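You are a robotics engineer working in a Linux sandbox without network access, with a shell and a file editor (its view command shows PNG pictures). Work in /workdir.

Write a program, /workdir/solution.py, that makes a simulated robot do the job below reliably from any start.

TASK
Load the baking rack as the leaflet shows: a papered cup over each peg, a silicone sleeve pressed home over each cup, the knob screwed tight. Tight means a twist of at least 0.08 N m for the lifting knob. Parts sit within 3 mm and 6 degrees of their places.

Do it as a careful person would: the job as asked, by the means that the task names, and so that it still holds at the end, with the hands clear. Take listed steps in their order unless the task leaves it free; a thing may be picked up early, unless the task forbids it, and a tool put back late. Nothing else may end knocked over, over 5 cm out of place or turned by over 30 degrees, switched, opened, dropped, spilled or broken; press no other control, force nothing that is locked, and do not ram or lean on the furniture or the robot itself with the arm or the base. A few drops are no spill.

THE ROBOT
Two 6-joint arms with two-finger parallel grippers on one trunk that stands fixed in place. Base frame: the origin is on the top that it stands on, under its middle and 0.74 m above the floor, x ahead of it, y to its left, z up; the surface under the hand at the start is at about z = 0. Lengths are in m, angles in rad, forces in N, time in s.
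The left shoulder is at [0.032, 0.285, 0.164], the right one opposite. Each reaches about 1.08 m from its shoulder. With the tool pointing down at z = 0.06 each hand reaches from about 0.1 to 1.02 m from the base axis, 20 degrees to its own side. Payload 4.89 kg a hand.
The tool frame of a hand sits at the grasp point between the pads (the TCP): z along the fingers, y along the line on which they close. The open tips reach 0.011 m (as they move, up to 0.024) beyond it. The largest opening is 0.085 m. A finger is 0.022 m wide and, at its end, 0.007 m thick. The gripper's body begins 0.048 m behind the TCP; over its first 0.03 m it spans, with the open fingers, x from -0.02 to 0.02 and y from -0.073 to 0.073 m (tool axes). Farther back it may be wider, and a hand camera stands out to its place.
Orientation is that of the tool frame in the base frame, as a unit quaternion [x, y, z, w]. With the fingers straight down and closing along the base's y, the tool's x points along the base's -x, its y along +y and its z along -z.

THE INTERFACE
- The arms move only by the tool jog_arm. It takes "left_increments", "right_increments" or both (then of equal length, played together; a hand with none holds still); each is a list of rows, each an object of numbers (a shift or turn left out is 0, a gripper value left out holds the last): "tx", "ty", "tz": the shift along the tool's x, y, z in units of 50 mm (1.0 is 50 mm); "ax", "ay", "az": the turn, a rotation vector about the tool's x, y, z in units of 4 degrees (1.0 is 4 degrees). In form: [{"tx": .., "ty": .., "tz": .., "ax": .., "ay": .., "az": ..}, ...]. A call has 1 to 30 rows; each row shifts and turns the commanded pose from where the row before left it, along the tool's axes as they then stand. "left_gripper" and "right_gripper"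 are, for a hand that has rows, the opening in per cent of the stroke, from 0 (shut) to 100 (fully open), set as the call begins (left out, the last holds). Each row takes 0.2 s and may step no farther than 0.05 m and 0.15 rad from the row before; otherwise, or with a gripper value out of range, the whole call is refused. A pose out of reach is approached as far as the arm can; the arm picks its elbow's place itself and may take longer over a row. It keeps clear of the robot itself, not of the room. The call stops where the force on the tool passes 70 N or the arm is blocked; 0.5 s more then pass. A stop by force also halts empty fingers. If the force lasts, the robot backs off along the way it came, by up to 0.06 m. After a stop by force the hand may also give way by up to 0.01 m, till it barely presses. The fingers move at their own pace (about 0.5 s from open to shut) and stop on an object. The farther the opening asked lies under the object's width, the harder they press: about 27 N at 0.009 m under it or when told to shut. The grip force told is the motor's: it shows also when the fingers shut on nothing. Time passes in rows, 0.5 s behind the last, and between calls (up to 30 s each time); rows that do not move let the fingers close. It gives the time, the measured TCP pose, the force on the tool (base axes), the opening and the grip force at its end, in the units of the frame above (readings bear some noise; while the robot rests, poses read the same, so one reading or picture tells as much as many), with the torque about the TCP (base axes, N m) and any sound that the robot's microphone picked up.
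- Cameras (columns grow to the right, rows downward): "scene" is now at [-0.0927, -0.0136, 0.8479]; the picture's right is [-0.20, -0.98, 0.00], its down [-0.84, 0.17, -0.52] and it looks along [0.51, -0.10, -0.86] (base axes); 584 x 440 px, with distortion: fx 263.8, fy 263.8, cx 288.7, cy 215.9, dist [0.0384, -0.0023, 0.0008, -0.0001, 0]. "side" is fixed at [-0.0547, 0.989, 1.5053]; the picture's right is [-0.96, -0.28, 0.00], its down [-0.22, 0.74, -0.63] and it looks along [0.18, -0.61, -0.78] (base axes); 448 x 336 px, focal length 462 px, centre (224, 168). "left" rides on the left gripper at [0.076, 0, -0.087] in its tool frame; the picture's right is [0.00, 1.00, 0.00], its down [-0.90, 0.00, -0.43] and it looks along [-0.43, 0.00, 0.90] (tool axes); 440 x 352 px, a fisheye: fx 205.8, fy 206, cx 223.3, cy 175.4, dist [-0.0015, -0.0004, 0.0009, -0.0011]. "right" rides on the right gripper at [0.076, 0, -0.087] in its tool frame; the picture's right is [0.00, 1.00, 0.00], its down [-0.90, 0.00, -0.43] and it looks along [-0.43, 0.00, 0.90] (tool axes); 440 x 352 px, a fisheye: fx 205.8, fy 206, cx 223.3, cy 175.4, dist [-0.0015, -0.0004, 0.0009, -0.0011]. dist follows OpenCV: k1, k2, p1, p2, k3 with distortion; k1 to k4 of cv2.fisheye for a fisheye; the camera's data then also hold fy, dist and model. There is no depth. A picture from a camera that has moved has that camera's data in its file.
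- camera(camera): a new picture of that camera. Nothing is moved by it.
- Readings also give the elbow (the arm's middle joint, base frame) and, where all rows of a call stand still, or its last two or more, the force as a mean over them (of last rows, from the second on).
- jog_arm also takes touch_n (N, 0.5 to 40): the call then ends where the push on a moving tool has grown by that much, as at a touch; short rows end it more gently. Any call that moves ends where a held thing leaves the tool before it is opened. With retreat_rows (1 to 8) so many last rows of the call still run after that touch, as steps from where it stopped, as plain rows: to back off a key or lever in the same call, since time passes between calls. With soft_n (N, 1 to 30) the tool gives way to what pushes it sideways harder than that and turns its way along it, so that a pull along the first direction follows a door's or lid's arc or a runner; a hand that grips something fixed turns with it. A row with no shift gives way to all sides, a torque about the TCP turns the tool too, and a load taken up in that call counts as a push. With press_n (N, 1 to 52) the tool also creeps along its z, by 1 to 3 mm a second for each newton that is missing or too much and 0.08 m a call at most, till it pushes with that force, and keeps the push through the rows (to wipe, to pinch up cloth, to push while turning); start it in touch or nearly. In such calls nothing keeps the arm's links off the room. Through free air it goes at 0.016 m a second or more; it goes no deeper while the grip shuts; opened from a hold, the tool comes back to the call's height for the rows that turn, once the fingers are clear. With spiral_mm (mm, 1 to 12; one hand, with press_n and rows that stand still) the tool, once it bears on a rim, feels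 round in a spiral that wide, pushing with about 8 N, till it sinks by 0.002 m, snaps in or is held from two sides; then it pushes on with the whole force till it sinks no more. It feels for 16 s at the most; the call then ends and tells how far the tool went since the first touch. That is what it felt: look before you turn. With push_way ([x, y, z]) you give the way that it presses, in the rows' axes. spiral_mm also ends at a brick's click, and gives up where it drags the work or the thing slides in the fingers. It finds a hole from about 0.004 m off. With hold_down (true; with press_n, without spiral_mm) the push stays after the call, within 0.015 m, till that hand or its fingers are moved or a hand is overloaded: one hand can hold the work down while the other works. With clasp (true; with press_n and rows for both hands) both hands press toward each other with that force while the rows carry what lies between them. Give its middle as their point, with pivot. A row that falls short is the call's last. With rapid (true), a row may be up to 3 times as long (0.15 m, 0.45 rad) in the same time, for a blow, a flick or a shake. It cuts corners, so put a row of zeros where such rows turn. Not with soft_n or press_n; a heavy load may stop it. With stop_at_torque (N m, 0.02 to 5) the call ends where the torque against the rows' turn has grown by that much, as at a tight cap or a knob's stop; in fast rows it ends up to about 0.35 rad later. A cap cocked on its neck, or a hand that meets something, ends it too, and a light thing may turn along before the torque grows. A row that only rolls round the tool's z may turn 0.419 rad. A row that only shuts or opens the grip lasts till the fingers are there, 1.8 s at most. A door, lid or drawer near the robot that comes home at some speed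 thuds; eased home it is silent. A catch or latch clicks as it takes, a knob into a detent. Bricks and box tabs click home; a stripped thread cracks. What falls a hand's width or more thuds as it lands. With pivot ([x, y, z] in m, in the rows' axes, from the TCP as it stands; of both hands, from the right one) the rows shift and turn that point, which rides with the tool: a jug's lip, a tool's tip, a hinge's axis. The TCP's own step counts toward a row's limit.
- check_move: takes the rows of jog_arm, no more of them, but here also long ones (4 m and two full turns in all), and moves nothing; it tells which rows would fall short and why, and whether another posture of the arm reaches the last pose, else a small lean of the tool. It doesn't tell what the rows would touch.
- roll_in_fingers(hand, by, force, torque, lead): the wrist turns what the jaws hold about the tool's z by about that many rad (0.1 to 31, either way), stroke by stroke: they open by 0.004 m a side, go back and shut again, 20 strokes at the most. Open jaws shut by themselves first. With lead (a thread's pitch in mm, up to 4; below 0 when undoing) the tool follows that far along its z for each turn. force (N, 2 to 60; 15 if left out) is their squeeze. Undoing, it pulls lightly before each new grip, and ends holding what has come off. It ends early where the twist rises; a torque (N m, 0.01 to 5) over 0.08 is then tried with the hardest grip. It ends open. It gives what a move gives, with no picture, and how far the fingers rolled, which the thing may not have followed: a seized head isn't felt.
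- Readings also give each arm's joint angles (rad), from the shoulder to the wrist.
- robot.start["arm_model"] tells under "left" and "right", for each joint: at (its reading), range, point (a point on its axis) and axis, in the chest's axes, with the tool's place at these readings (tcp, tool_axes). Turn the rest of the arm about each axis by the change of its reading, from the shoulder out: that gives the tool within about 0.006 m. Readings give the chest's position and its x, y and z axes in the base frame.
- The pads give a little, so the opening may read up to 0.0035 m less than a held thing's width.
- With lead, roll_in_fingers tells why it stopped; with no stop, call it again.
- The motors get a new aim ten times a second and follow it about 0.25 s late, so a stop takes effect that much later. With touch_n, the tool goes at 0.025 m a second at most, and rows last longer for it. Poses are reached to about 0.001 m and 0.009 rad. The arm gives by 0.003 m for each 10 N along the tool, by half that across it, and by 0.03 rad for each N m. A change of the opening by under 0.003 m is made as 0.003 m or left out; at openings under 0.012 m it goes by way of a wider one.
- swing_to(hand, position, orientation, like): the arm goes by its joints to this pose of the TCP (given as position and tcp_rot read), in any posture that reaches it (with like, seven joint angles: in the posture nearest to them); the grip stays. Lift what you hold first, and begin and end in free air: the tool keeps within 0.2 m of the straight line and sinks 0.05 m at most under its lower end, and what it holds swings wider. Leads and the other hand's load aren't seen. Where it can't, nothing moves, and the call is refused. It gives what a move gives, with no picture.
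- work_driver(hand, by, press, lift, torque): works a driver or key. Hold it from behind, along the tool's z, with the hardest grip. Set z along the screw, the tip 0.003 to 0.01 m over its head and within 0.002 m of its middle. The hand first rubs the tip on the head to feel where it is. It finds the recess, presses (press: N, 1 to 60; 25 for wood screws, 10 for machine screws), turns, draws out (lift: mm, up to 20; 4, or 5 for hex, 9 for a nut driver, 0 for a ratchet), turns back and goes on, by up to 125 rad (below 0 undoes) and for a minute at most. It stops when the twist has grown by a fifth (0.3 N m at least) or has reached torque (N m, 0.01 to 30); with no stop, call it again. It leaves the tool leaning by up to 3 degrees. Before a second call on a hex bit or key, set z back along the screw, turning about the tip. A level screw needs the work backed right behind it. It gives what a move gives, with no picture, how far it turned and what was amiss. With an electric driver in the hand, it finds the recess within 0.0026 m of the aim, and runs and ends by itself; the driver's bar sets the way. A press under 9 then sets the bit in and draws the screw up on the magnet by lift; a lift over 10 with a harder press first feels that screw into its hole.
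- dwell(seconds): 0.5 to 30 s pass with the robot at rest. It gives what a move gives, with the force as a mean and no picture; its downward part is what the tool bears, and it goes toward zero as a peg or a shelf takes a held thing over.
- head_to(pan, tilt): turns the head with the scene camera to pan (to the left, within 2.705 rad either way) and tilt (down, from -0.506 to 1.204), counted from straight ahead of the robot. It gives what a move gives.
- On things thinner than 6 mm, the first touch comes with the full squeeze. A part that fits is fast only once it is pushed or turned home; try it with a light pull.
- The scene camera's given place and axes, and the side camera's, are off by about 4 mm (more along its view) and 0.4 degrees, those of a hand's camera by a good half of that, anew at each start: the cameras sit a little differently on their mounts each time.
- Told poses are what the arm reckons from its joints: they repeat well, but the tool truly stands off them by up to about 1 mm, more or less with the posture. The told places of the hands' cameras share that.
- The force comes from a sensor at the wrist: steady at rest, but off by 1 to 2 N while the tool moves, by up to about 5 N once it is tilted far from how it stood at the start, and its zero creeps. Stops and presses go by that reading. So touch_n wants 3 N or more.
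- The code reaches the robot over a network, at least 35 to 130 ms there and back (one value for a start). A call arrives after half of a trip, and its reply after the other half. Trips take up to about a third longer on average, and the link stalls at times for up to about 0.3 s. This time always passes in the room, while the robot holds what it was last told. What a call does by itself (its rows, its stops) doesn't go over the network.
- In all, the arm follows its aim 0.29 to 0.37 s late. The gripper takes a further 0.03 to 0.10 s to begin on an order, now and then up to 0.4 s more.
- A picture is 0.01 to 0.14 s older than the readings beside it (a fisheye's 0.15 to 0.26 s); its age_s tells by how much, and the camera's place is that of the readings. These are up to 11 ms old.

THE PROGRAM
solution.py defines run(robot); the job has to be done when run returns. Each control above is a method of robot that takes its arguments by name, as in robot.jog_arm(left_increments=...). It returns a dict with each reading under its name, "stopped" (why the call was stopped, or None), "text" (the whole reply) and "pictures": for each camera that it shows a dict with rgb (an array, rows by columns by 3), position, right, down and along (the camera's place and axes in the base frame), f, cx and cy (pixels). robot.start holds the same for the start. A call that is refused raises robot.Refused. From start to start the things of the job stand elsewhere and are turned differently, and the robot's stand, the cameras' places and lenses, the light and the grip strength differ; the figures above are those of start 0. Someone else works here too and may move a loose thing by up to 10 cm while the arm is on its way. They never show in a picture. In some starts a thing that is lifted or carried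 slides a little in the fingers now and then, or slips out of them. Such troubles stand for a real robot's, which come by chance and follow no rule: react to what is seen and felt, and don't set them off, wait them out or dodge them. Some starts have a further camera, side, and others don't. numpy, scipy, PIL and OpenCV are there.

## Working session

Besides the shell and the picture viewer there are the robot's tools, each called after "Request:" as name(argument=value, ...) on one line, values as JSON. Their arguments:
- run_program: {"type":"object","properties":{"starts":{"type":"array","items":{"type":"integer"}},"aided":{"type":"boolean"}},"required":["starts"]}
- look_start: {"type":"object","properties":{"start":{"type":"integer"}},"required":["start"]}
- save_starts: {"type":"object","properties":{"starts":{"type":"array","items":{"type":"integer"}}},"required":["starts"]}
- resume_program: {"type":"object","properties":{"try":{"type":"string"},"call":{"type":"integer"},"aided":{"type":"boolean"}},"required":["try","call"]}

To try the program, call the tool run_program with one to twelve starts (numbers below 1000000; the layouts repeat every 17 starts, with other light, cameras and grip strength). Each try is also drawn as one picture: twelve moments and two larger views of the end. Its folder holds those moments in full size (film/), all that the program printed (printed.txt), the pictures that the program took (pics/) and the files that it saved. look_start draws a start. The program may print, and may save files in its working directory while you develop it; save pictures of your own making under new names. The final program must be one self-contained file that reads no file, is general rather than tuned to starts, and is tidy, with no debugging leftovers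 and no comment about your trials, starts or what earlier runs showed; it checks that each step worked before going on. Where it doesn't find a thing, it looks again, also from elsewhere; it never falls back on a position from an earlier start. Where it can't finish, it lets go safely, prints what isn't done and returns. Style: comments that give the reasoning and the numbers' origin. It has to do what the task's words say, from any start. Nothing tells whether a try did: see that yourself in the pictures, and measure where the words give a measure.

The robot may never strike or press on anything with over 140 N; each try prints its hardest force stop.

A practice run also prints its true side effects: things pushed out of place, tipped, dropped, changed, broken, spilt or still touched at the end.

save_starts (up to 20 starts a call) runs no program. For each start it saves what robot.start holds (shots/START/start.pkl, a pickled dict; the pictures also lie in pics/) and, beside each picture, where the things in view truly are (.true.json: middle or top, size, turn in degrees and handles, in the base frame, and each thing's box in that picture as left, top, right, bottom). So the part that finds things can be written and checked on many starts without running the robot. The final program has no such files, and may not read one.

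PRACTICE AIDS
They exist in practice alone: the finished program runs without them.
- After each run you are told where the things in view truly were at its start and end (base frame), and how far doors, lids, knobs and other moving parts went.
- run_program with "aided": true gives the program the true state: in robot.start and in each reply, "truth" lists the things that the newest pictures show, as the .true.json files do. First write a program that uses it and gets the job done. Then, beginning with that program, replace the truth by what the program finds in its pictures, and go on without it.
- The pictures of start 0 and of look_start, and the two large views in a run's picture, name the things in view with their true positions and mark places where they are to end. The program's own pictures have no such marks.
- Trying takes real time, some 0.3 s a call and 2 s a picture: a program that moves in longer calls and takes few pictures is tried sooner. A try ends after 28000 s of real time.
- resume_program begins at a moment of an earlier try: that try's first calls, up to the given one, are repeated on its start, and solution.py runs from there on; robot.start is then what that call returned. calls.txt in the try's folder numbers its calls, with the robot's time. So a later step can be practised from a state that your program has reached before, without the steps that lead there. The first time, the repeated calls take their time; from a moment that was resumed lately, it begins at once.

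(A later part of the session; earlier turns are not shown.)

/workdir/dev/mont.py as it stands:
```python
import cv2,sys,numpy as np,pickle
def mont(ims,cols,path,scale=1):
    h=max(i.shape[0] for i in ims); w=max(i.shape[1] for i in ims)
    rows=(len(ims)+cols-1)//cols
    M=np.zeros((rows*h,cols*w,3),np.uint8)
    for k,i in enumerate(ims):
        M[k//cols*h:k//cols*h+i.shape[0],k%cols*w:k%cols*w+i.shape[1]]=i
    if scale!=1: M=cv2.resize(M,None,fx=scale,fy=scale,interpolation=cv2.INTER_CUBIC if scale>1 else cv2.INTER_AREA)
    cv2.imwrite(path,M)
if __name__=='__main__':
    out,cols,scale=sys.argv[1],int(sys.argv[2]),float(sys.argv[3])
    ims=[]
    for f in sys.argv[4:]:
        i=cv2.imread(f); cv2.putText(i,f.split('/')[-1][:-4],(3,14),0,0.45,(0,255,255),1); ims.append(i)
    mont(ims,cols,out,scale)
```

```bash
cd /workdir; cut -c1-260 runs/007_start4/printed.txt | head -22
```

```text
go right [0.3482 0.0382 0.12  ] err [-0.4 -0.3 -0.6] [-0.0182 -0.2556 -0.3332] F [0.2, -0.4, -0.6] op 0.062 0.1 None t 38.2
   T [('cup', [0.348, 0.039, 0.048], -59.0, 0, [0.021, 0.076]), ('sleeve', [0.348, 0.039, 0.048], -62.0, 0, [0.022, 0.073]), ('rack', [0.31, 0.0, 0.061], -90.0, 0, [0.011, 0.111])]
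go right [0.3482 0.0382 0.078 ] err [-0.3 -0.3  0.2] [-0.0877  0.2118  0.178 ] F [0.6, -0.1, -0.4] op 0.062 0.0 None t 39.3
0.047 0.0469 0.0
0.043 0.0439 2.6
0.039 0.0439 18.4
   T [('cup', [0.349, 0.039, 0.048], -60.0, 0, [0.021, 0.076]), ('sleeve', [0.349, 0.038, 0.048], -61.0, 0, [0.022, 0.073]), ('rack', [0.31, 0.0, 0.061], -90.0, 0, [0.011, 0.111])]
   X {'left_mean force': [0.36, 0.45, 0.27], 'right_mean force': [-1.53, -1.24, 15.02], 'heard': 'snap'}
[0.3493 0.0392 0.0707] None [-2.2, -0.6, 17.1] 0.0449 22.8
   T [('cup', [0.349, 0.039, 0.048], -59.0, 0, [0.02, 0.076]), ('sleeve', [0.349, 0.039, 0.046], -58.0, 0, [0.021, 0.072]), ('rack', [0.31, 0.0, 0.061], -90.0, 0, [0.011, 0.111])]
go right [0.3482 0.0382 0.17  ] err [-1.2 -0.6 -7.1] [0.1058 0.0438 0.0282] F [0.0, -0.1, -0.9] op 0.0601 0.1 None t 48.2
   T [('cup', [0.349, 0.039, 0.048], -59.0, 0, [0.021, 0.076]), ('sleeve', [0.349, 0.039, 0.046], -58.0, 0, [0.021, 0.072]), ('rack', [0.31, 0.0, 0.061], -90.0, 0, [0.011, 0.111])]
go right [ 0.342 -0.136  0.17 ] err [ 0.3 -0.3 -0.2] [-0.1146  0.      0.1146] F [-0.1, -0.3, 0.5] op 0.0601 0.1 None t 50.1
go right [ 0.342 -0.136  0.038] err [0.5 0.  0.8] [-0.3438  0.1146  0.2292] F [-0.2, 0.2, -0.8] op 0.0601 0.1 None t 51.6
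0.032 42.2
go right [ 0.342 -0.136  0.17 ] err [-0.6 -0.5  0.3] [-0.1146  0.     -0.2292] F [0.1, -0.2, -0.7] op 0.032 42.5 None t 55.0
go right [0.31  0.    0.145] err [ 0.4  0.6 -0.3] [0.3603 0.2025 0.0501] F [-0.5, -0.6, -0.4] op 0.032 42.3 None t 58.9
[0.754, 0.079, 0.0, 2.032, 2.112, 1.564, -1.447]
go right [0.31 0.   0.12] err [-0.2  0.4 14.3] [ 0.2581  0.2544 -0.052 ] F [-0.8, 3.1, 0.3] op 0.032 42.8 stopped in row 8 (right hand): the force on the tool changed by as much as was asked; the commanded pose now lies on the row's line, as far along as the t
   T [('knob', [0.31, 0.0, 0.118], 3.0, 0, [0.107, 0.128]), ('rack', [0.31, 0.0, 0.061], -90.0, 0, [0.011, 0.111])]
0 64.5 [ 0.31   -0.0002  0.1335] None [-2.9, -2.5, 10.6] [-0.03, 0.05, 0.02] 0.032 2.463
   T [('knob', [0.31, 0.0, 0.117], 139.0, 0, [0.106, 0.127]), ('rack', [0.31, 0.0, 0.061], -90.0, 0, [0.011, 0.111])]
```

```bash
cd /workdir; cat > dev/geo.py <<'EOF'
import pickle,cv2,numpy as np,json,sys
sys.path.insert(0,'dev')
from mont import mont
def proj(p,P):
    A=np.stack([p['right'],p['down'],p['along']],1); q=(P-p['position'])@A
    x,y=q[:,0]/q[:,2],q[:,1]/q[:,2]; r2=x*x+y*y; k=p.get('dist',np.zeros(5))
    s=1+k[0]*r2+k[1]*r2*r2
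    return np.stack([p['cx']+p['f']*(x*s+2*k[2]*x*y+k[3]*(r2+2*x*x)),p['cy']+p['f']*(y*s+k[2]*(r2+2*y*y)+2*k[3]*x*y)],1)
ims=[]
for s in (0,3,11,13):
    st=pickle.load(open(f'shots/{s}/start.pkl','rb')); p=st['pictures']['scene']
    X,Y=np.meshgrid(np.arange(0.9,-0.3,-0.003),np.arange(0.8,-0.9,-0.003),indexing='ij')
    u=proj(p,np.stack([X.ravel(),Y.ravel(),0*X.ravel()],1)).astype(np.float32).reshape(*X.shape,2)
    im=cv2.remap(p['rgb'][...,::-1].copy(),u[...,0],u[...,1],cv2.INTER_LINEAR)
    for x in np.arange(-0.2,0.9,0.1): cv2.line(im,(0,int((0.9-x)/.003)),(600,int((0.9-x)/.003)),(0,0,255) if abs(x)<.01 else (90,90,90),1)
    for y in np.arange(-0.8,0.8,0.1): cv2.line(im,(int((0.8-y)/.003),0),(int((0.8-y)/.003),600),(0,0,255) if abs(y)<.01 else (90,90,90),1)
    ims.append(im)
for s in (3,11):
    st=pickle.load(open(f'shots/{s}/start.pkl','rb')); ims.append(cv2.resize(st['pictures']['side']['rgb'][...,::-1],None,fx=1.19,fy=1.19))
mont(ims,3,'v/a.png')
for s in range(17):
    st=pickle.load(open(f'shots/{s}/start.pkl','rb')); print(s,st['pictures']['scene']['position'],st['pictures']['scene']['f'],st['pictures']['left']['f'],st['pictures']['right']['f'],st['pictures']['left']['rgb'].shape,np.round(st['pictures']['left']['position']-st['left_position'],4))
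EOF
python3 dev/geo.py
```

```text
0 [-0.0927 -0.0136  0.8479] 263.8 205.8 205.8 (352, 440, 3) [-0.0759  0.0002  0.0874]
1 [-0.0974 -0.0082  0.8426] 214.9 205.8 205.8 (352, 440, 3) [-0.0765  0.0002  0.0867]
2 [-0.0918 -0.002   0.8384] 247.6 205.8 205.8 (352, 440, 3) [-0.076   0.0001  0.0867]
3 [-0.0962  0.0168  0.8453] 269.3 205.8 205.8 (352, 440, 3) [-0.0757  0.0004  0.0874]
4 [-0.0973  0.014   0.8436] 218.4 205.8 205.8 (352, 440, 3) [-0.0754 -0.0002  0.0867]
5 [-0.0988 -0.0083  0.8414] 254.5 205.8 205.8 (352, 440, 3) [-0.0765  0.      0.087 ]
6 [-0.1045 -0.0148  0.8378] 216.8 205.8 205.8 (352, 440, 3) [-0.0759 -0.0003  0.0873]
7 [-9.780e-02 -8.000e-04  8.417e-01] 289.2 205.8 205.8 (352, 440, 3) [-0.0755  0.0002  0.0871]
8 [-0.0948  0.0169  0.8467] 229.8 205.8 205.8 (352, 440, 3) [-0.0754 -0.0004  0.0874]
9 [-0.0979 -0.0034  0.8418] 301.9 205.8 205.8 (352, 440, 3) [-0.0758 -0.0001  0.0869]
10 [-0.0977 -0.0034  0.8419] 283.3 205.8 205.8 (352, 440, 3) [-0.0756 -0.0004  0.0873]
11 [-0.1011 -0.0119  0.84  ] 276.2 205.8 205.8 (352, 440, 3) [-0.0758  0.0001  0.0871]
12 [-0.0987  0.0147  0.8425] 240.7 205.8 205.8 (352, 440, 3) [-0.076   0.0003  0.0872]
13 [-0.0931  0.0147  0.8477] 214.4 205.8 205.8 (352, 440, 3) [-0.0756  0.0001  0.0869]
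14 [-0.0953  0.005   0.8442] 298.6 205.8 205.8 (352, 440, 3) [-0.0755  0.      0.0872]
15 [-0.0973 -0.001   0.8422] 301.4 205.8 205.8 (352, 440, 3) [-0.0757  0.0003  0.0871]
16 [-0.0997  0.0038  0.8402] 302.0 205.8 205.8 (352, 440, 3) [-0.0763  0.      0.0872]
```

View /workdir/v/a.png

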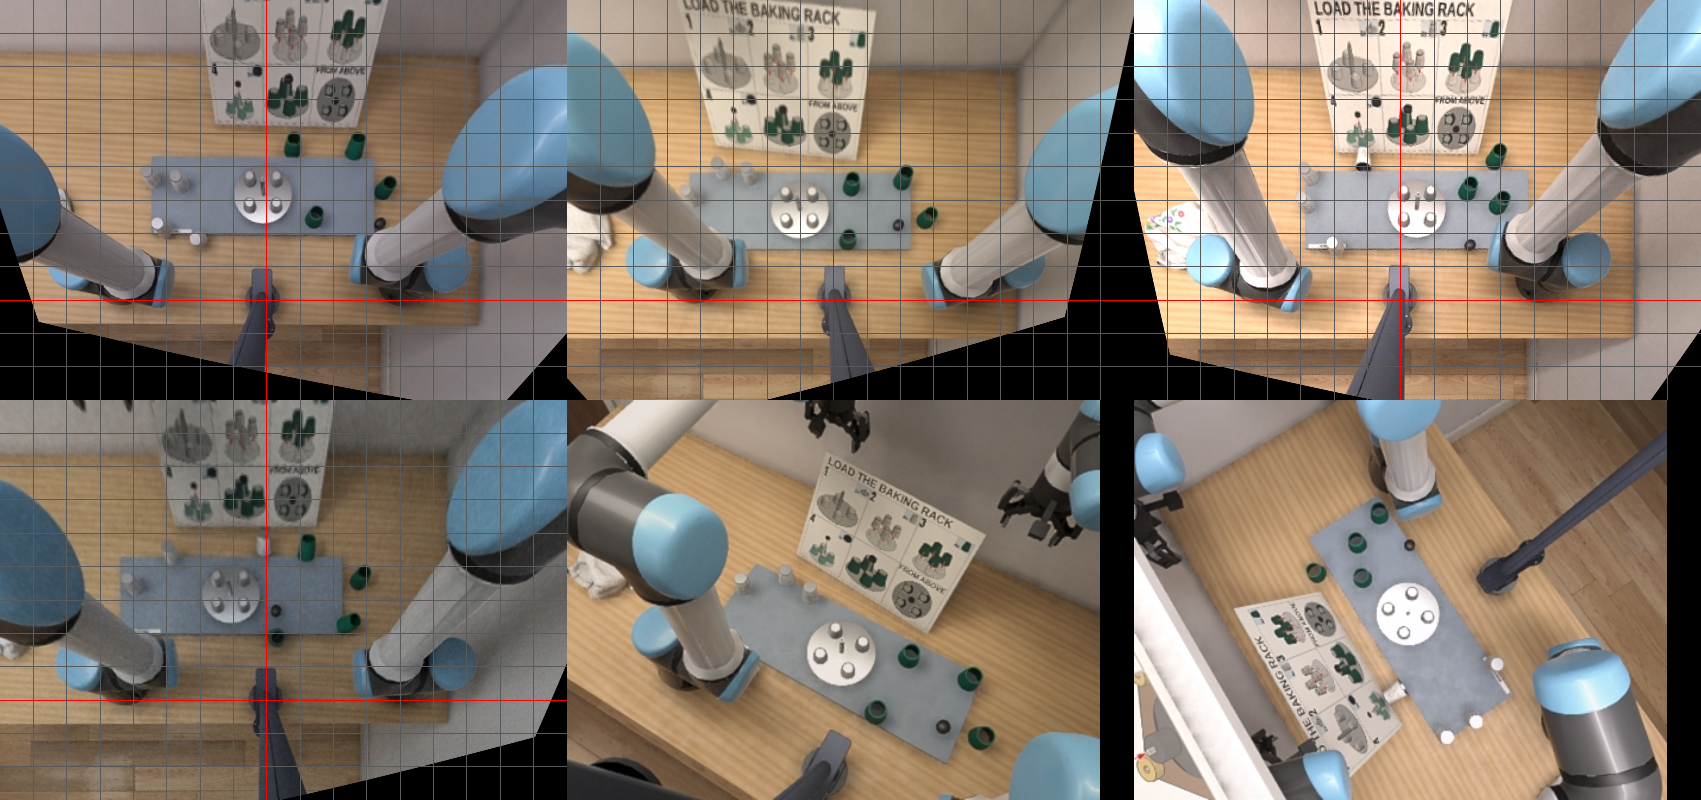

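```bash
mkdir -p /workdir/src; cd /workdir; cat > src/10_geometry.py <<'EOF'


# ------------------------------------------------------------------ geometry

X, Y, UP = np.eye(3)
DOWN = np.diag([-1.0, 1.0, -1.0])  # tool axes: fingers down, hand camera toward the robot


def unit(v):
    return v / np.maximum(np.linalg.norm(v, axis=-1, keepdims=True), 1e-12)


def dot(a, b):
    return (a * b).sum(-1)


def turn(axis, angle):
    """Rotation matrix (or a stack of them, for an array of angles) about a unit axis."""
    vectors = np.multiply.outer(angle, axis)
    return Rotation.from_rotvec(vectors.reshape(-1, 3)).as_matrix().reshape(np.shape(angle) + (3, 3))


def pose(position, axes=DOWN):
    """4 x 4 pose(s) from position(s) and axes."""
    position, axes = np.asarray(position, float), np.asarray(axes, float)
    out = np.zeros(np.broadcast_shapes(position.shape[:-1], axes.shape[:-2]) + (4, 4))
    out[..., :3, :3], out[..., :3, 3], out[..., 3, 3] = axes, position, 1.0
    return out


def shifted(poses, shift):
    out = np.array(poses)
    out[..., :3, 3] += shift
    return out


def backed(poses, distance):
    """The pose(s) drawn back along the tool's own axis."""
    return shifted(poses, -distance * poses[..., :3, 2])


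def carry(poses, points):
    """Points given in the frame of the pose(s), in the base frame."""
    return points @ np.swapaxes(poses[..., :3, :3], -1, -2) + poses[..., None, :3, 3]


def across(axis):
    """Two unit vectors that make a right-handed frame with the axis."""
    first = unit(np.cross(np.where(np.abs(axis[..., 1:2]) < 0.9, Y, X), axis))
    return first, np.cross(axis, first)


def frame_at(origin, axis):
    return pose(origin, np.stack([*across(axis), axis], -1))


def angle_between(a, b):
    return np.arccos(np.clip(dot(a, b), -1.0, 1.0))


def gap(a, b):
    """Distance and angle between two poses."""
    twist = Rotation.from_matrix(a[:3, :3].T @ b[:3, :3])
    return np.linalg.norm(a[:3, 3] - b[:3, 3]), twist.magnitude()


def line(a, b, step=0.02, swing=0.1):
    """Poses from a to b, both included, in a straight line and turning evenly."""
    distance, angle = gap(a, b)
    t = np.linspace(0, 1, 1 + max(1, int(np.ceil(max(distance / step, angle / swing)))))[:, None]
    twist = Rotation.from_matrix(a[:3, :3].T @ b[:3, :3]).as_rotvec()
    return pose(a[:3, 3] + t * (b[:3, 3] - a[:3, 3]), a[:3, :3] @ Rotation.from_rotvec(t * twist).as_matrix())


def box_distance(points, frame, half):
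    d = np.abs((points - frame[:3, 3]) @ frame[:3, :3]) - half
    return np.linalg.norm(np.maximum(d, 0), axis=-1) + np.minimum(d.max(-1), 0)


def cone_distance(points, foot, axis, height, foot_radius, top_radius):
    """Distance to a cut-off cone; near enough for slender tapers."""
    offset = points - foot
    along = offset @ axis
    radius = foot_radius + (top_radius - foot_radius) * np.clip(along / height, 0, 1)
    out = np.sqrt(np.maximum(dot(offset, offset) - along**2, 0)) - radius
    over = np.abs(along - height / 2) - height / 2
    return np.hypot(np.maximum(out, 0), np.maximum(over, 0)) + np.minimum(np.maximum(out, over), 0)
EOF
cat > src/30_arm.py <<'EOF'


# ------------------------------------------------------------------ the arms

HANDS = ("left", "right")
OTHER = {"left": "right", "right": "left"}
STROKE = 0.085  # largest opening

# From robot.start["arm_model"], for the right arm; the left one is its mirror image.
SHOULDER = np.array([0.06, -0.42, 0.164])
UPPER_ARM, FOREARM, WRIST_OFFSET, WRIST_LINK, HAND_LENGTH = 0.425, 0.392, 0.134, 0.100, 0.242
MIRROR = {"right": np.ones(3), "left": np.array([1.0, -1.0, 1.0])}
# The joints' ranges less a margin (the fixed third joint left out). The wrist's bend is
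# also kept 0.35 rad from straight, where the arm is singular.
JOINT_LOW = np.array([-2.8, -1.55, 0.25, -1.05, 0.35, -2.9])
JOINT_HIGH = np.array([2.8, 1.85, 2.78, 4.65, 2.79, 2.9])
HAND_CAMERA = np.array([0.076, 0.0, -0.087])  # in the tool frame


def fingertip(opening):
    """How far the tips reach beyond the TCP: they ride on 57.5 mm links, 0.011 m when open."""
    return np.sqrt(0.0575**2 - (opening / 2 - 0.0055) ** 2) - 0.033


def arm_plane(heading):
    c, s, zero = np.cos(heading), np.sin(heading), np.zeros_like(heading)
    return np.stack([c, s, zero], -1), np.stack([-s, c, zero], -1)


def joints_for(hand, poses):
    """Joint angles, elbow up, for the pose(s), and whether they are within reach."""
    tcp, x, z = (poses[..., :3, k] * MIRROR[hand] for k in (3, 0, 2))
    wrist = tcp - HAND_LENGTH * z - SHOULDER
    radius = np.maximum(np.hypot(wrist[..., 0], wrist[..., 1]), 1e-6)
    heading = np.arctan2(wrist[..., 1], wrist[..., 0]) - np.arcsin(np.minimum(WRIST_OFFSET / radius, 1))
    ahead, inward = arm_plane(heading)
    link = unit(np.cross(z, inward))
    out, high = dot(wrist - WRIST_LINK * link, ahead), (wrist - WRIST_LINK * link)[..., 2]
    cos_elbow = (out**2 + high**2 - UPPER_ARM**2 - FOREARM**2) / (2 * UPPER_ARM * FOREARM)
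    elbow = np.arccos(np.clip(cos_elbow, -1, 1))
    shoulder = np.arctan2(out, high) - np.arctan2(FOREARM * np.sin(elbow), UPPER_ARM + FOREARM * np.cos(elbow))
    pitch = shoulder + elbow - np.arctan2(-link[..., 2], dot(link, ahead))
    bend = np.arccos(np.clip(dot(z, inward), -1, 1))
    roll = np.arctan2(dot(np.cross(-link, x), z), dot(-link, x))
    q = np.stack([heading, shoulder, elbow, pitch, bend, roll], -1)
    return q, (radius > WRIST_OFFSET + 0.015) & np.all((q > JOINT_LOW) & (q < JOINT_HIGH), -1)


def skeleton(hand, q):
    """The tool pose(s) for joint angles, and balls (middles, radii) that fill the arm's links."""
    ahead, inward = arm_plane(q[..., 0])
    shoulder, elbow, pitch, bend, roll = (q[..., k, None] for k in range(1, 6))
    root = SHOULDER + 0 * ahead
    knee = root + UPPER_ARM * (ahead * np.sin(shoulder) + UP * np.cos(shoulder))
    end = knee + FOREARM * (ahead * np.sin(shoulder + elbow) + UP * np.cos(shoulder + elbow))
    link = ahead * np.cos(shoulder + elbow - pitch) - UP * np.sin(shoulder + elbow - pitch)
    z = inward * np.cos(bend) + np.cross(inward, link) * np.sin(bend)
    x = -link * np.cos(roll) - np.cross(z, link) * np.sin(roll)
    wrist = end + WRIST_OFFSET * inward + WRIST_LINK * link
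    side = WRIST_OFFSET * inward
    links = [  # from, to, balls, radius: the housings and tubes as the cameras show them
        (root - 0.13 * UP, root + 0.02 * UP, 4, 0.07),
        (root + 0.04 * inward, root + 0.158 * inward, 4, 0.06),
        (root + side, knee + side, 9, 0.052),
        (knee + 0.03 * inward, knee + 0.147 * inward, 3, 0.057),
        (knee, end, 9, 0.042),
        (end - 0.013 * inward, end + side, 4, 0.042),
        (end + side + 0.04 * link, wrist + 0.01 * link, 2, 0.042),
        (wrist - 0.02 * z, wrist + 0.07 * z, 3, 0.042),
    ]
    middles = np.stack([a + t * (b - a) for a, b, n, _ in links for t in np.linspace(0, 1, n)], -2)
    radii = np.concatenate([np.full(n, r) for _, _, n, r in links])
    x, z, tcp = (v * MIRROR[hand] for v in (x, z, wrist + HAND_LENGTH * z))
    return pose(tcp, np.stack([x, np.cross(z, x), z], -1)), middles * MIRROR[hand], radii


TRUNK_BALLS = 17  # of skeleton(): base, shoulder and upper arm, which the same arm's hand can meet
WRIST_BALLS = 9  # of skeleton(): the last ones, from the forearm's end on


def gripper_balls(opening):
    """Balls (middles in the tool frame, radii) that fill the gripper and its camera."""
    half, tip = opening / 2, fingertip(opening)
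    balls = [(0, 0, -0.135, 0.040), (0, 0, -0.105, 0.040), (0.045, 0, -0.11, 0.020), (0.080, 0, -0.10, 0.024)]
    for s in (-1, 1):
        balls += [(0, s * 0.018, -0.068, 0.022),
                  (0, s * (half + 0.015), tip - 0.072, 0.018),
                  (0, s * (half + 0.011), tip - 0.044, 0.014)]
        for x in (-1, 1):
            balls += [(x * 0.005, s * (half + 0.006), tip - 0.022, 0.007),
                      (x * 0.008, s * (half + 0.0035), tip - 0.003, 0.0037)]
    balls = np.array(balls)
    return balls[:, :3], balls[:, 3]


# The head's stand: a foot under the robot's middle and a pole that leans back to the scene camera.
STAND = (np.linspace([0.025, 0.0, 0.03], [-0.10, 0.0, 0.80], 16), np.linspace(0.06, 0.035, 16))


def robot_balls(hand, q, opening):
    """All balls of one arm with its gripper, for one posture."""
    tool, middles, radii = skeleton(hand, q)
    fingers, finger_radii = gripper_balls(opening)
    return np.vstack([middles, carry(tool, fingers)]), np.r_[radii, finger_radii]


def ball_distance(middles, radii, others, other_radii):
    """Least distance between two sets of balls."""
    squared = (dot(middles, middles)[..., :, None] + dot(others, others)[..., None, :]
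               - 2 * middles @ np.swapaxes(others, -1, -2))
    return (np.sqrt(np.maximum(squared, 0)) - radii[:, None] - other_radii).min((-1, -2))
EOF
cat > src/00_head.py <<'EOF'
import cv2
import numpy as np
from scipy import ndimage
from scipy.optimize import least_squares
from scipy.spatial.transform import Rotation
EOF
cat src/00_head.py src/10_geometry.py src/30_arm.py > dev/k.py; cat > dev/t1.py <<'EOF'
import sys,pickle; sys.path.insert(0,'dev')
from k import *
np.set_printoptions(precision=3, suppress=True, linewidth=160)
S=pickle.load(open('runs/002_start0/shots.pkl','rb'))
for s in S[::2]:
  for h in HANDS:
    st=s['state']; T=pose(st[h+'_position'],Rotation.from_quat(st[h+'_tcp_rot']).as_matrix())
    q,ok=joints_for(h,T); j=np.delete(st[h+'_joint angles'],2)
    T2,m,r=skeleton(h,q); f,fr=gripper_balls(0.085)
    hb=np.vstack([m[-WRIST_BALLS:],carry(T,f)]); hr=np.r_[r[-WRIST_BALLS:],fr]
    if h==s['cam']: print(h,s['tag'],ok,q-j,np.round(gap(T,T2),5),round(ball_distance(hb,hr,m[:TRUNK_BALLS],r[:TRUNK_BALLS]),4))
EOF
python3 dev/t1.py
```

```text
right over True [ 0.001  0.001 -0.     0.     0.002  0.001] [0. 0.] 0.2692
right rack True [-0.    -0.001  0.001  0.001  0.002  0.001] [0. 0.] 0.2609
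right rack True [-0.001  0.    -0.001  0.    -0.001  0.001] [0. 0.] 0.2609
right rackside True [ 0.001  0.002 -0.001  0.001 -0.001  0.   ] [0. 0.] 0.099
right sleeve True [ 0.001 -0.     0.    -0.001  0.    -0.001] [0. 0.] 0.1406
right knob True [ 0.    -0.     0.001  0.001 -0.     0.   ] [0. 0.] 0.018
right leaflet True [-0.001  0.     0.     0.001 -0.001  0.   ] [0. 0.] 0.251
left cup True [ 0.    -0.     0.    -0.001 -0.001  0.   ] [0. 0.] 0.159
left fingers True [-0.001 -0.     0.    -0.001 -0.002 -0.001] [0. 0.] 0.176
left fingers True [-0.001  0.     0.    -0.001 -0.002 -0.001] [0. 0.] 0.176
left fingers True [-0.001  0.    -0.001 -0.001 -0.002 -0.001] [0. 0.] 0.1759
```

```bash
cd /workdir; cat > src/00_head.py <<'EOF'
from dataclasses import dataclass

import cv2
import numpy as np
from scipy import ndimage
from scipy.optimize import least_squares
from scipy.spatial.transform import Rotation
EOF
cat > src/20_things.py <<'EOF'


# ------------------------------------------------------------------ the things
# Sizes are those of the things as measured in close hand-camera pictures and by touch.

@dataclass(frozen=True)
class Kind:
    """A round part: (height, radius) of its rims, foot first, the way up that it is fitted."""
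    name: str
    rims: tuple

    @property
    def height(self):
        return self.rims[-1][0]


CUP = Kind("cup", ((0.0, 0.0225), (0.055, 0.0165)))
SLEEVE = Kind("sleeve", ((0.0, 0.026), (0.051, 0.021)))
KNOB = Kind("knob", ((0.0, 0.016), (0.012, 0.016), (0.021, 0.008)))
PEG = Kind("peg", ((0.0, 0.0187), (0.024, 0.0163), (0.031, 0.0112)))
POST = Kind("post", ((0.0, 0.006), (0.0805, 0.006)))
STUD = Kind("stud", ((0.0, 0.003), (0.0095, 0.003)))
SLEEVE_BORE = 0.018  # inner radius at the sleeve's top

BOARD_HALF = np.array([0.115, 0.33, 0.0055])
BOARD_TOP = 0.011
PLATE_RADIUS, PLATE_TOP, PEG_CIRCLE = 0.085, 0.021, 0.054
LEAFLET_WIDTH, LEAFLET_LENGTH, LEAFLET_LEAN = 0.42, 0.297, np.radians(27)


@dataclass(eq=False)
class Part:
    kind: Kind
    foot: np.ndarray
    axis: np.ndarray

    @property
    def middle(self):
        return self.foot + self.axis * self.kind.height / 2

    @property
    def frame(self):
        return frame_at(self.foot, self.axis)

    @property
    def tilt(self):
        return angle_between(self.axis, UP)

    def moved(self, transform):
        return Part(self.kind, carry(transform, self.foot[None])[0], transform[:3, :3] @ self.axis)

    def distance(self, points):
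        (_, foot_radius), (height, top_radius) = self.kind.rims[0], self.kind.rims[-1]
        top_radius = foot_radius if self.kind in (KNOB, PEG) else top_radius  # these bulge
        return cone_distance(points, self.foot, self.axis, height, foot_radius, top_radius)


def flat_frame(x, y, yaw, z=0.0):
    return pose([x, y, z], turn(UP, yaw))


def peg_feet(rack):
    """Where the four pegs stand on the plate; rack is (x, y, yaw)."""
    angles = rack[2] + np.pi / 4 + np.pi / 2 * np.arange(4)
    return np.c_[rack[0] + PEG_CIRCLE * np.cos(angles), rack[1] + PEG_CIRCLE * np.sin(angles), [PLATE_TOP] * 4]


def sheet_frame(leaflet):
    """Frame in the middle of the leaflet's lower edge: x out of its back, z up the sheet."""
    return flat_frame(*leaflet) @ pose(np.zeros(3), turn(Y, LEAFLET_LEAN))


class Scene:
    """What is known of the work place. Board, leaflet and rack are (x, y, yaw) once found."""

    # The arms keep within these bounds, inside the walls behind and to the right of the top
    # and under the shelf over its far half.
    FAR, RIGHT, SHELF_FRONT, SHELF_UNDERSIDE = 0.68, -0.535, 0.36, 0.70

    def __init__(self):
        self.board = self.leaflet = self.rack = None
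        self.loose = []
        self.on_peg = [PEG] * 4  # the outermost thing on each peg
        self.knob_on = False

    def rack_parts(self, rack=None):
        """All that stands on the rack's plate."""
        rack = self.rack if rack is None else rack
        middle = np.array([rack[0], rack[1], PLATE_TOP])
        parts = [Part(kind, foot, UP) for kind, foot in zip(self.on_peg, peg_feet(rack))]
        return parts + [Part(POST, middle, UP), Part(KNOB if self.knob_on else STUD, middle + POST.height * UP, UP)]

    def ground_distance(self, points):
        """Distance to the top and the board on it."""
        if self.board is None:
            return points[..., 2] - BOARD_TOP
        return np.minimum(points[..., 2], box_distance(points, flat_frame(*self.board, BOARD_TOP / 2), BOARD_HALF))

    def thing_distance(self, points, but=None):
        """Distance to everything that stands on the top or bounds it, but for one loose part."""
        x, y, z = np.moveaxis(points, -1, 0)
        d = [self.FAR - x, y - self.RIGHT, np.maximum(self.SHELF_FRONT - x, self.SHELF_UNDERSIDE - z)]
        if self.leaflet is not None:  # the sheet, and a slab behind it for its strut
            half = np.array([0.03, LEAFLET_WIDTH / 2, LEAFLET_LENGTH / 2])
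            d.append(box_distance(points, sheet_frame(self.leaflet) @ pose(half * [1, 0, 1], np.eye(3)), half))
        if self.rack is not None:
            d.append(cone_distance(points, np.r_[self.rack[:2], 0], UP, PLATE_TOP, PLATE_RADIUS, PLATE_RADIUS))
            d += [part.distance(points) for part in self.rack_parts()]
        d += [part.distance(points) for part in self.loose if part is not but]
        return np.min(d, axis=0)
EOF
cat > src/50_motion.py <<'EOF'


# ------------------------------------------------------------------ moving

class Trouble(Exception):
    """A step did not work; the message says what was seen or felt."""


ROW_STEP, ROW_TURN = 0.035, 0.14  # a row's largest step here; the robot allows 0.05 m and 0.15 rad
ROBOT_MARGIN = 0.022  # the robot stops itself at about 0.018 m between the balls of skeleton()
FREE_AIR = 0.012  # clearance wanted on the way, beyond the margins
PARK = {"left": pose([0.56, 0.33, 0.35]), "right": pose([0.56, -0.30, 0.35])}


def rows_along(path):
    """The rows of jog_arm (in 50 mm and 4 degrees) that lead from each pose to the next."""
    steps = np.linalg.inv(path[:-1]) @ path[1:]
    values = np.c_[steps[:, :3, 3] / 0.05, Rotation.from_matrix(steps[:, :3, :3]).as_rotvec() / np.radians(4)]
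    return [dict(zip(("tx", "ty", "tz", "ax", "ay", "az"), map(float, row))) for row in values]


class Arms:
    """Moves the arms clear of the scene and of each other."""

    def __init__(self, robot, scene):
        self.robot, self.scene = robot, scene
        self.state = dict(robot.start)
        self.held = dict.fromkeys(HANDS)  # the part in each hand, in the tool's frame
        self.heard = ""

    def tool(self, hand):
        return pose(self.state[hand + "_position"], Rotation.from_quat(self.state[hand + "_tcp_rot"]).as_matrix())

    def opening(self, hand):
        return self.state[hand + "_opening"]

    def balls(self, hand, at=None):
        return robot_balls(hand, joints_for(hand, self.tool(hand) if at is None else at)[0], self.opening(hand))

    def clearance(self, hand, poses, opening, but=None, held=None, other_at=None):
        """Room to spare (m, below 0 for none) at each pose, with the other hand where it is or at other_at."""
        q, reached = joints_for(hand, poses)
        out = np.full(len(poses), -1.0)
        if not reached.any():
            return out
        tool, arm, arm_radii = skeleton(hand, q[reached])
        local, gripper_radii = gripper_balls(opening)
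        gripper = carry(tool, local)
        outer, radii = np.concatenate([arm[:, TRUNK_BALLS:], gripper], 1), np.r_[arm_radii[TRUNK_BALLS:], gripper_radii]
        front = slice(-WRIST_BALLS - len(local), None)
        padded = 1.2 * radii  # the larger a ball, the rougher it is as a model
        other, other_radii = self.balls(OTHER[hand], other_at)
        room = [(np.minimum(self.scene.ground_distance(outer), self.scene.thing_distance(outer, but)) - padded).min(1),
                ball_distance(outer[:, front], radii[front], arm[:, :TRUNK_BALLS], arm_radii[:TRUNK_BALLS]) - ROBOT_MARGIN,
                ball_distance(outer, radii, np.vstack([other, STAND[0]]), np.r_[other_radii, STAND[1]]) - ROBOT_MARGIN]
        if held is not None:
            rims = np.array(held.kind.rims)
            middles = carry(tool, held.foot + rims[:, :1] * held.axis)
            room.append((self.scene.thing_distance(middles, but) - rims[:, 1]).min(1))
            room.append((self.scene.ground_distance(middles) - rims[:, 1]).min(1))
        out[reached] = np.min(room, axis=0)
        return out

    def route(self, hand, start, goal, opening, other_at=None):
        """The lowest clear way: up, across by the joints, down. None if there is none."""
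        def room(poses):
            return self.clearance(hand, poses, opening, held=self.held[hand], other_at=other_at)

        def swing(a, b):
            (qa, qb), _ = joints_for(hand, np.array([a, b]))
            fine = skeleton(hand, np.linspace(qa, qb, 200))[0]
            distance = np.linalg.norm(np.diff(fine[:, :3, 3], axis=0), axis=1)
            angle = Rotation.from_matrix(np.swapaxes(fine[:-1, :3, :3], 1, 2) @ fine[1:, :3, :3]).magnitude()
            effort = np.r_[0, np.cumsum(np.maximum(distance / ROW_STEP, angle / ROW_TURN))]
            t = np.interp(np.linspace(0, effort[-1], int(effort[-1]) + 2), effort, np.linspace(0, 1, 200))
            return skeleton(hand, qa + t[:, None] * (qb - qa))[0]

        wanted = min(FREE_AIR, room(np.array([start, goal])).min() - 0.002)
        hub = pose([0.36, 0.15 if hand == "left" else -0.15, 0.28])
        for by_hub in (False, True):
            for height in (0.0, 0.12, 0.16, 0.20, 0.25, 0.30, 0.36):
                up, over = (shifted(end, max(0.0, height - end[2, 3]) * UP) for end in (start, goal))
                stops = [up, hub, over] if by_hub else [up, over]
                legs = [line(start, up, ROW_STEP)] + [swing(a, b) for a, b in zip(stops, stops[1:])]
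                legs = [leg[1:] for leg in legs + [line(over, goal, ROW_STEP)] if max(gap(leg[0], leg[-1])) > 1e-4]
                path = np.concatenate([start[None]] + legs + [goal[None]] * (not legs))
                if room(path).min() >= max(wanted, -0.1):
                    return path
        return None

    def jog(self, hand, rows, opening=None, **options):
        """One call of jog_arm; gives why it stopped, or None."""
        options[hand + "_increments"] = rows
        if opening is not None:
            options[hand + "_gripper"] = float(np.clip(100 * opening / STROKE, 0, 100))
        reply = self.robot.jog_arm(**options)
        self.state.update(reply)
        self.heard += " " + str(reply.get("heard", ""))
        return reply["stopped"]

    def follow(self, hand, path, opening=None, **options):
        rows = rows_along(path)
        for first in range(0, len(rows), 30):
            stopped = self.jog(hand, rows[first:first + 30], opening, **options)
            if stopped:
                return stopped
        return None

    def grip(self, hand, opening):
        self.jog(hand, [{}], opening)

    def straight(self, hand, goal, opening=None, step=0.02, **options):
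        return self.follow(hand, line(self.tool(hand), goal, step, ROW_TURN), opening, **options)

    def travel(self, hand, goal, opening=None):
        path = self.route(hand, self.tool(hand), goal, max(self.opening(hand), opening or 0))
        if path is None:
            raise Trouble(f"no clear way for the {hand} hand")
        stopped = self.follow(hand, path, opening)
        distance, angle = gap(self.tool(hand), goal)
        if distance > 0.006 or angle > 0.04:
            raise Trouble(f"the {hand} hand ended {1000 * distance:.0f} mm from its goal ({stopped})")
EOF
cat > dev/collect.py <<'EOF'

import pickle
def run(robot):
    sc=Scene(); A=Arms(robot,sc); shots=[]
    truth={}
    def note(r):
        for t in r.get('truth',[]): truth[(t['name'],tuple(t['centre']))]=t
    note(robot.start)
    def shot(cam,tag):
        r=robot.camera(camera=cam); note(r)
        shots.append(dict(tag=tag,cam=cam,pic=r['pictures'][cam],state={k:v for k,v in A.state.items() if k not in('pictures','text','truth','arm_model')},truth=r.get('truth')))
    L=[t for t in truth.values() if 'leaflet' in t['name']][0]
    yaw=np.radians(L['yaw']+90); sc.leaflet=np.r_[np.array(L['centre'][:2])-0.0965*np.array([np.cos(yaw),np.sin(yaw)]),yaw]
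    def go(h,T,op=None):
        try: A.travel(h,T,op); return True
        except Trouble as e: print(h,T[:3,3],e); return False
    for h in HANDS: go(h,shifted(A.tool(h),max(0,0.33-A.tool(h)[2,3])*UP))
    order=sorted(HANDS,key=lambda h:-abs(A.tool(h)[1,3]))
    for h in order: go(h,PARK[h])
    shot('scene','scene')
    for h in HANDS:
        s=1 if h=='left' else -1
        for p,yaw in (((0.47,0.22*s,0.33),0),((0.34,0.33*s,0.30),0),((0.30,0.10*s,0.28),0)):
            if go(h,pose(p,turn(UP,yaw)@DOWN)): shot(h,'survey')
        rk=[t for t in truth.values() if t['name']=='baking rack']
        rk=rk[0]['centre'][:2] if rk else [0.31,0.05]
        sc.rack=np.r_[rk,0]
        for yaw in (0,100,-60,-170):
            if go(h,pose(rk+[0.17],turn(UP,np.radians(yaw)*s)@DOWN)): shot(h,'rack')
        go(h,PARK[h])
    for h in HANDS:
        s=1 if h=='left' else -1
        for t in list(truth.values()):
            if t['name'].split()[-1] not in('cup','sleeve','knob') or (t['centre'][1]>sc.rack[1])!=(h=='left'): continue
            c=np.array(t['centre']); n=0; last=None
            cands=np.array([pose(c-R[:,2]*(0.10 if 'knob' not in t['name'] else 0.08),R) for tl,ax in ((0,X),(0.4,X),(-0.4,X),(-0.4,Y),(0.4,Y)) for yaw in (0,90,-90,45,-45,135,-135,180) for R in [turn(ax,tl)@turn(UP,np.radians(yaw))@DOWN]])
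            ok=A.clearance(h,cands,0.065)>0.003
            for T in cands[ok]:
                if last is not None and gap(T,last)[1]<1.3: continue
                if go(h,T,0.065): shot(h,('close',t['name'].split()[-1],t['centre'],t['tilt'])); n+=1; last=T
                if n==2: break
            if n<2: print('few views',t,n)
        go(h,PARK[h])
    pickle.dump(dict(shots=shots,truth=list(truth.values())),open('shots.pkl','wb'))
EOF
cat src/00_head.py src/10_geometry.py src/20_things.py src/30_arm.py src/50_motion.py dev/collect.py > solution.py
```

```text
(no output)
```

Request:
run_program(starts=[9], aided=true)

```text
start 9: the program ran to its end; ended at 120 s after 73 calls; force stops 0; side effects: none; picture: runs/008_start9/film.png
truly, at the start (base frame, m): papered shot cup middle [0.155, 0.198, 0.019], turned -100.0 degrees; papered shot cup middle [0.454, 0.203, 0.028], turned 79.0 degrees; papered shot cup middle [0.334, 0.317, 0.039], turned -22.0 degrees; papered shot cup middle [0.37, 0.145, 0.039], turned 127.0 degrees; silicone sleeve middle [0.382, -0.165, 0.037], turned 85.0 degrees; silicone sleeve middle [0.344, -0.309, 0.037], turned -37.0 degrees; silicone sleeve middle [0.257, -0.349, 0.032], turned -29.0 degrees; silicone sleeve middle [0.458, -0.179, 0.026], turned 178.0 degrees; lifting knob middle [0.15, -0.109, 0.011], turned -106.0 degrees; baking rack leaflet middle [0.617, 0.01, 0.133], turned -89.0 degrees; baking rack middle [0.31, 0.0, 0.061], turned -90.0 degrees; baking work board middle [0.31, 0.0, 0.006], turned -90.0 degrees
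truly, at the end (base frame, m): papered shot cup middle [0.155, 0.198, 0.019], turned -100.0 degrees; papered shot cup middle [0.454, 0.203, 0.028], turned 79.0 degrees; papered shot cup middle [0.334, 0.317, 0.039], turned -22.0 degrees; papered shot cup middle [0.37, 0.145, 0.039], turned 127.0 degrees; silicone sleeve middle [0.384, -0.217, 0.037], turned 86.0 degrees; silicone sleeve middle [0.344, -0.309, 0.037], turned -37.0 degrees; silicone sleeve middle [0.257, -0.349, 0.032], turned -29.0 degrees; silicone sleeve middle [0.458, -0.179, 0.026], turned 178.0 degrees; lifting knob middle [0.15, -0.109, 0.011], turned -106.0 degrees; baking rack leaflet middle [0.617, 0.01, 0.133], turned -89.0 degrees
```

```bash
cd /workdir; cat runs/008_start9/printed.txt; python3 - <<'EOF'
import pickle,sys,cv2
sys.path.insert(0,'dev')
from mont import mont
S=pickle.load(open('runs/008_start9/shots.pkl','rb'))['shots']
print([(i,s['tag'] if isinstance(s['tag'],str) else s['tag'][1]) for i,s in enumerate(S)])
ims=[s['pic']['rgb'][...,::-1] for s in S if s['tag'] in('survey','rack')]
mont(ims,5,'v/a.png',0.85)
ims=[cv2.resize(s['pic']['rgb'][135:235,173:273,::-1],None,fx=(3),fy=3,interpolation=cv2.INTER_CUBIC) for s in S if s['tag'][0]=='close']
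mont(ims,6,'v/b.png',1)
EOF
```

```text
[(0, 'scene'), (1, 'survey'), (2, 'survey'), (3, 'survey'), (4, 'rack'), (5, 'rack'), (6, 'rack'), (7, 'rack'), (8, 'survey'), (9, 'survey'), (10, 'survey'), (11, 'rack'), (12, 'rack'), (13, 'rack'), (14, 'rack'), (15, 'cup'), (16, 'cup'), (17, 'cup'), (18, 'cup'), (19, 'cup'), (20, 'cup'), (21, 'cup'), (22, 'cup'), (23, 'sleeve'), (24, 'sleeve'), (25, 'sleeve'), (26, 'sleeve'), (27, 'sleeve'), (28, 'sleeve'), (29, 'sleeve'), (30, 'sleeve'), (31, 'knob'), (32, 'knob')]
```

View /workdir/v/a.png

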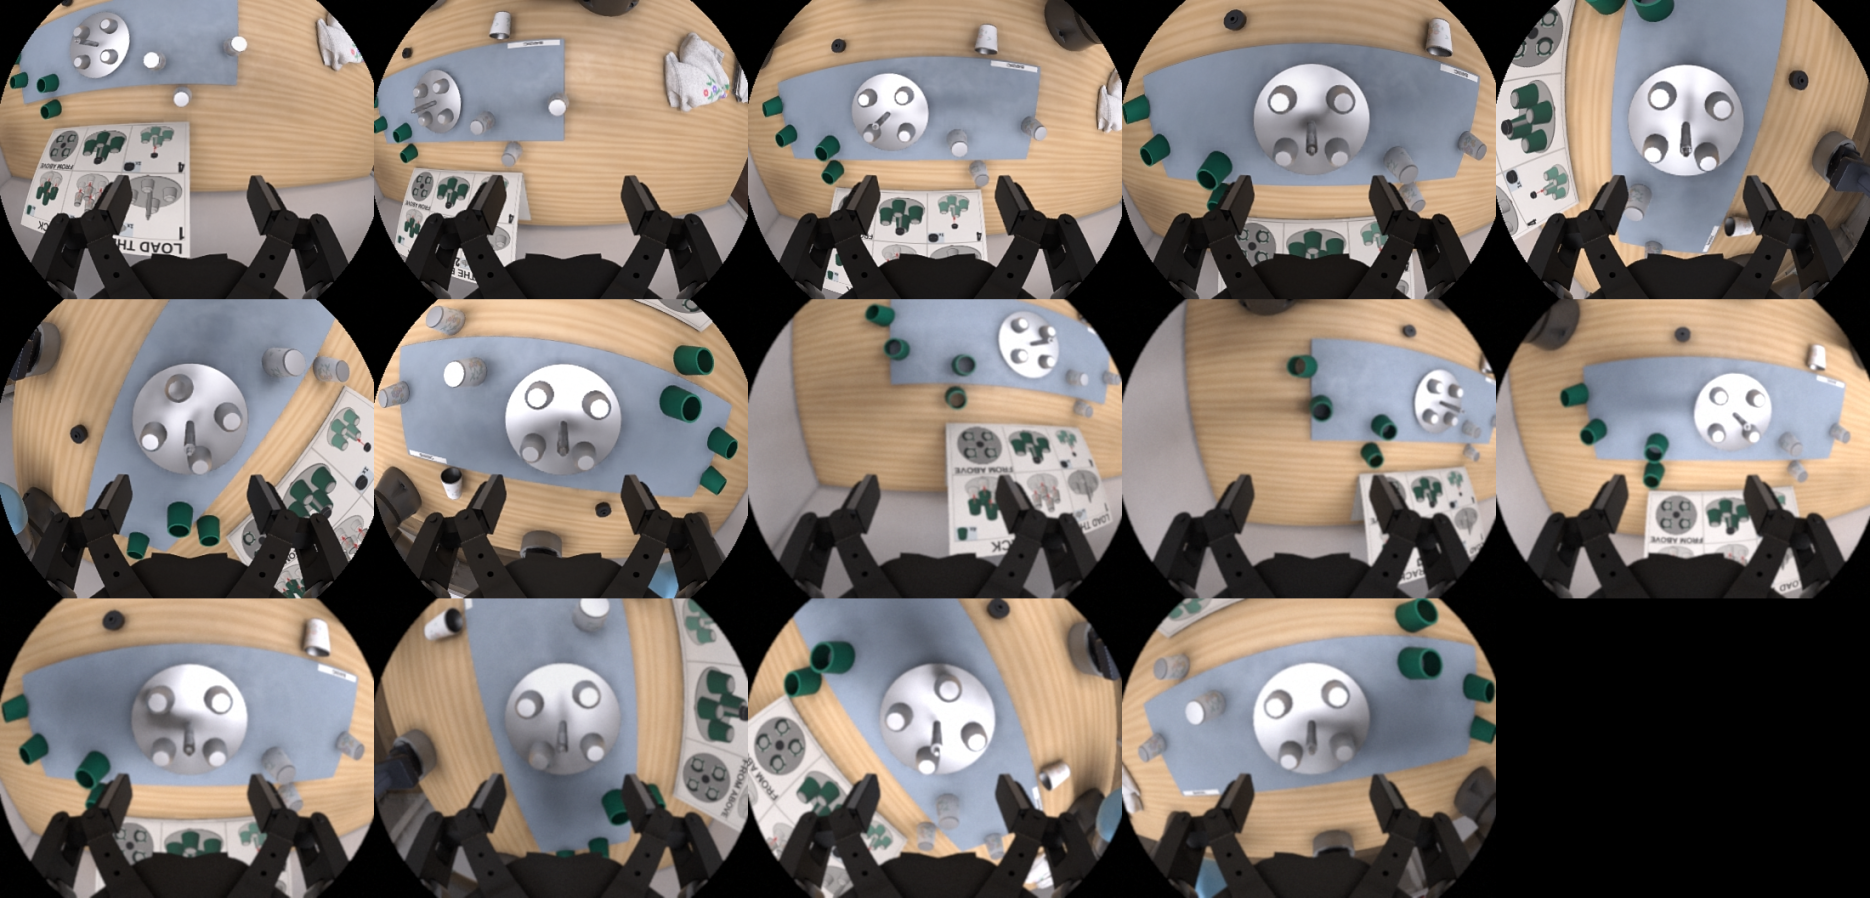

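View /workdir/v/b.png

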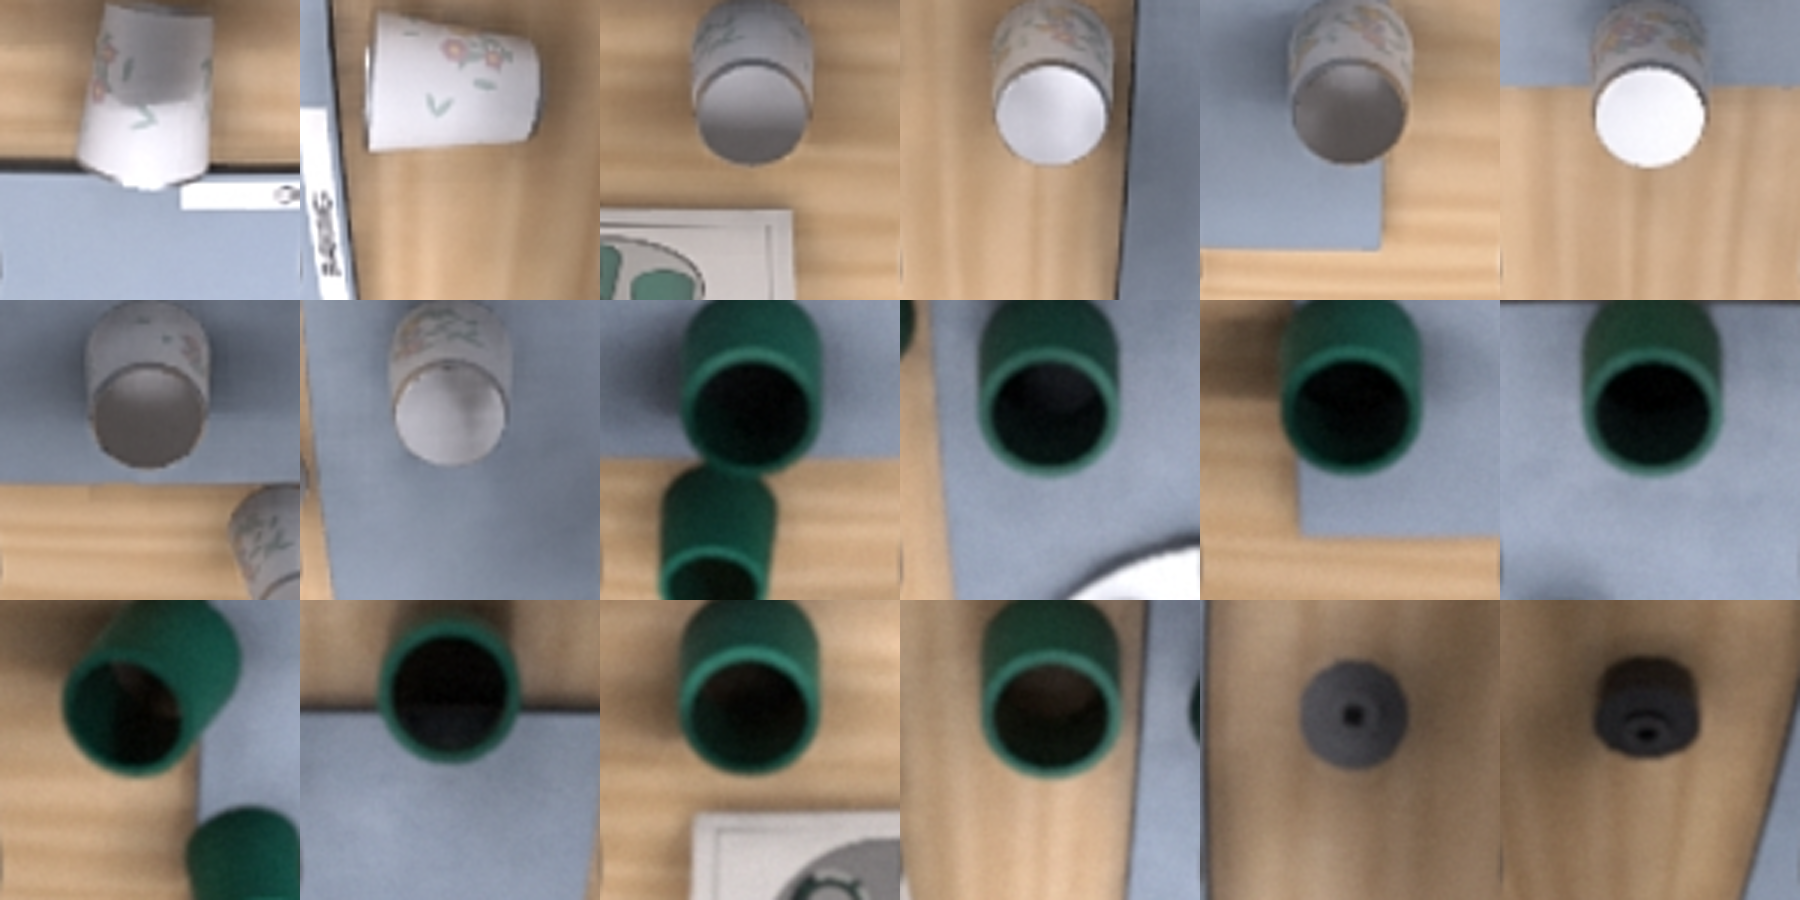

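```bash
cd /workdir; sed -i 's/0.42, 0.297, np.radians(27)/0.42, 0.282, np.radians(20)/' src/20_things.py; python3 - <<'EOF'
s=open('dev/collect.py').read()
s=s.replace("            if n<2: print('few views',t,n)\n","""            if n<2: print('few views',t,n)
            if 'knob' in t['name']:
                cands=np.array([pose(c-R[:,2]*0.085,R) for yaw in range(0,360,20) for R in [turn(UP,np.radians(yaw))@turn(Y,-0.6)@DOWN]])
                k=A.clearance(h,cands,0.065)
                if k.max()>0.005 and go(h,cands[k.argmax()],0.065): shot(h,('side','knob',t['centre'],t['tilt']))
""")
open('dev/collect.py','w').write(s)
EOF
cat src/00_head.py src/10_geometry.py src/20_things.py src/30_arm.py src/50_motion.py dev/collect.py > solution.py
```

```text
(no output)
```

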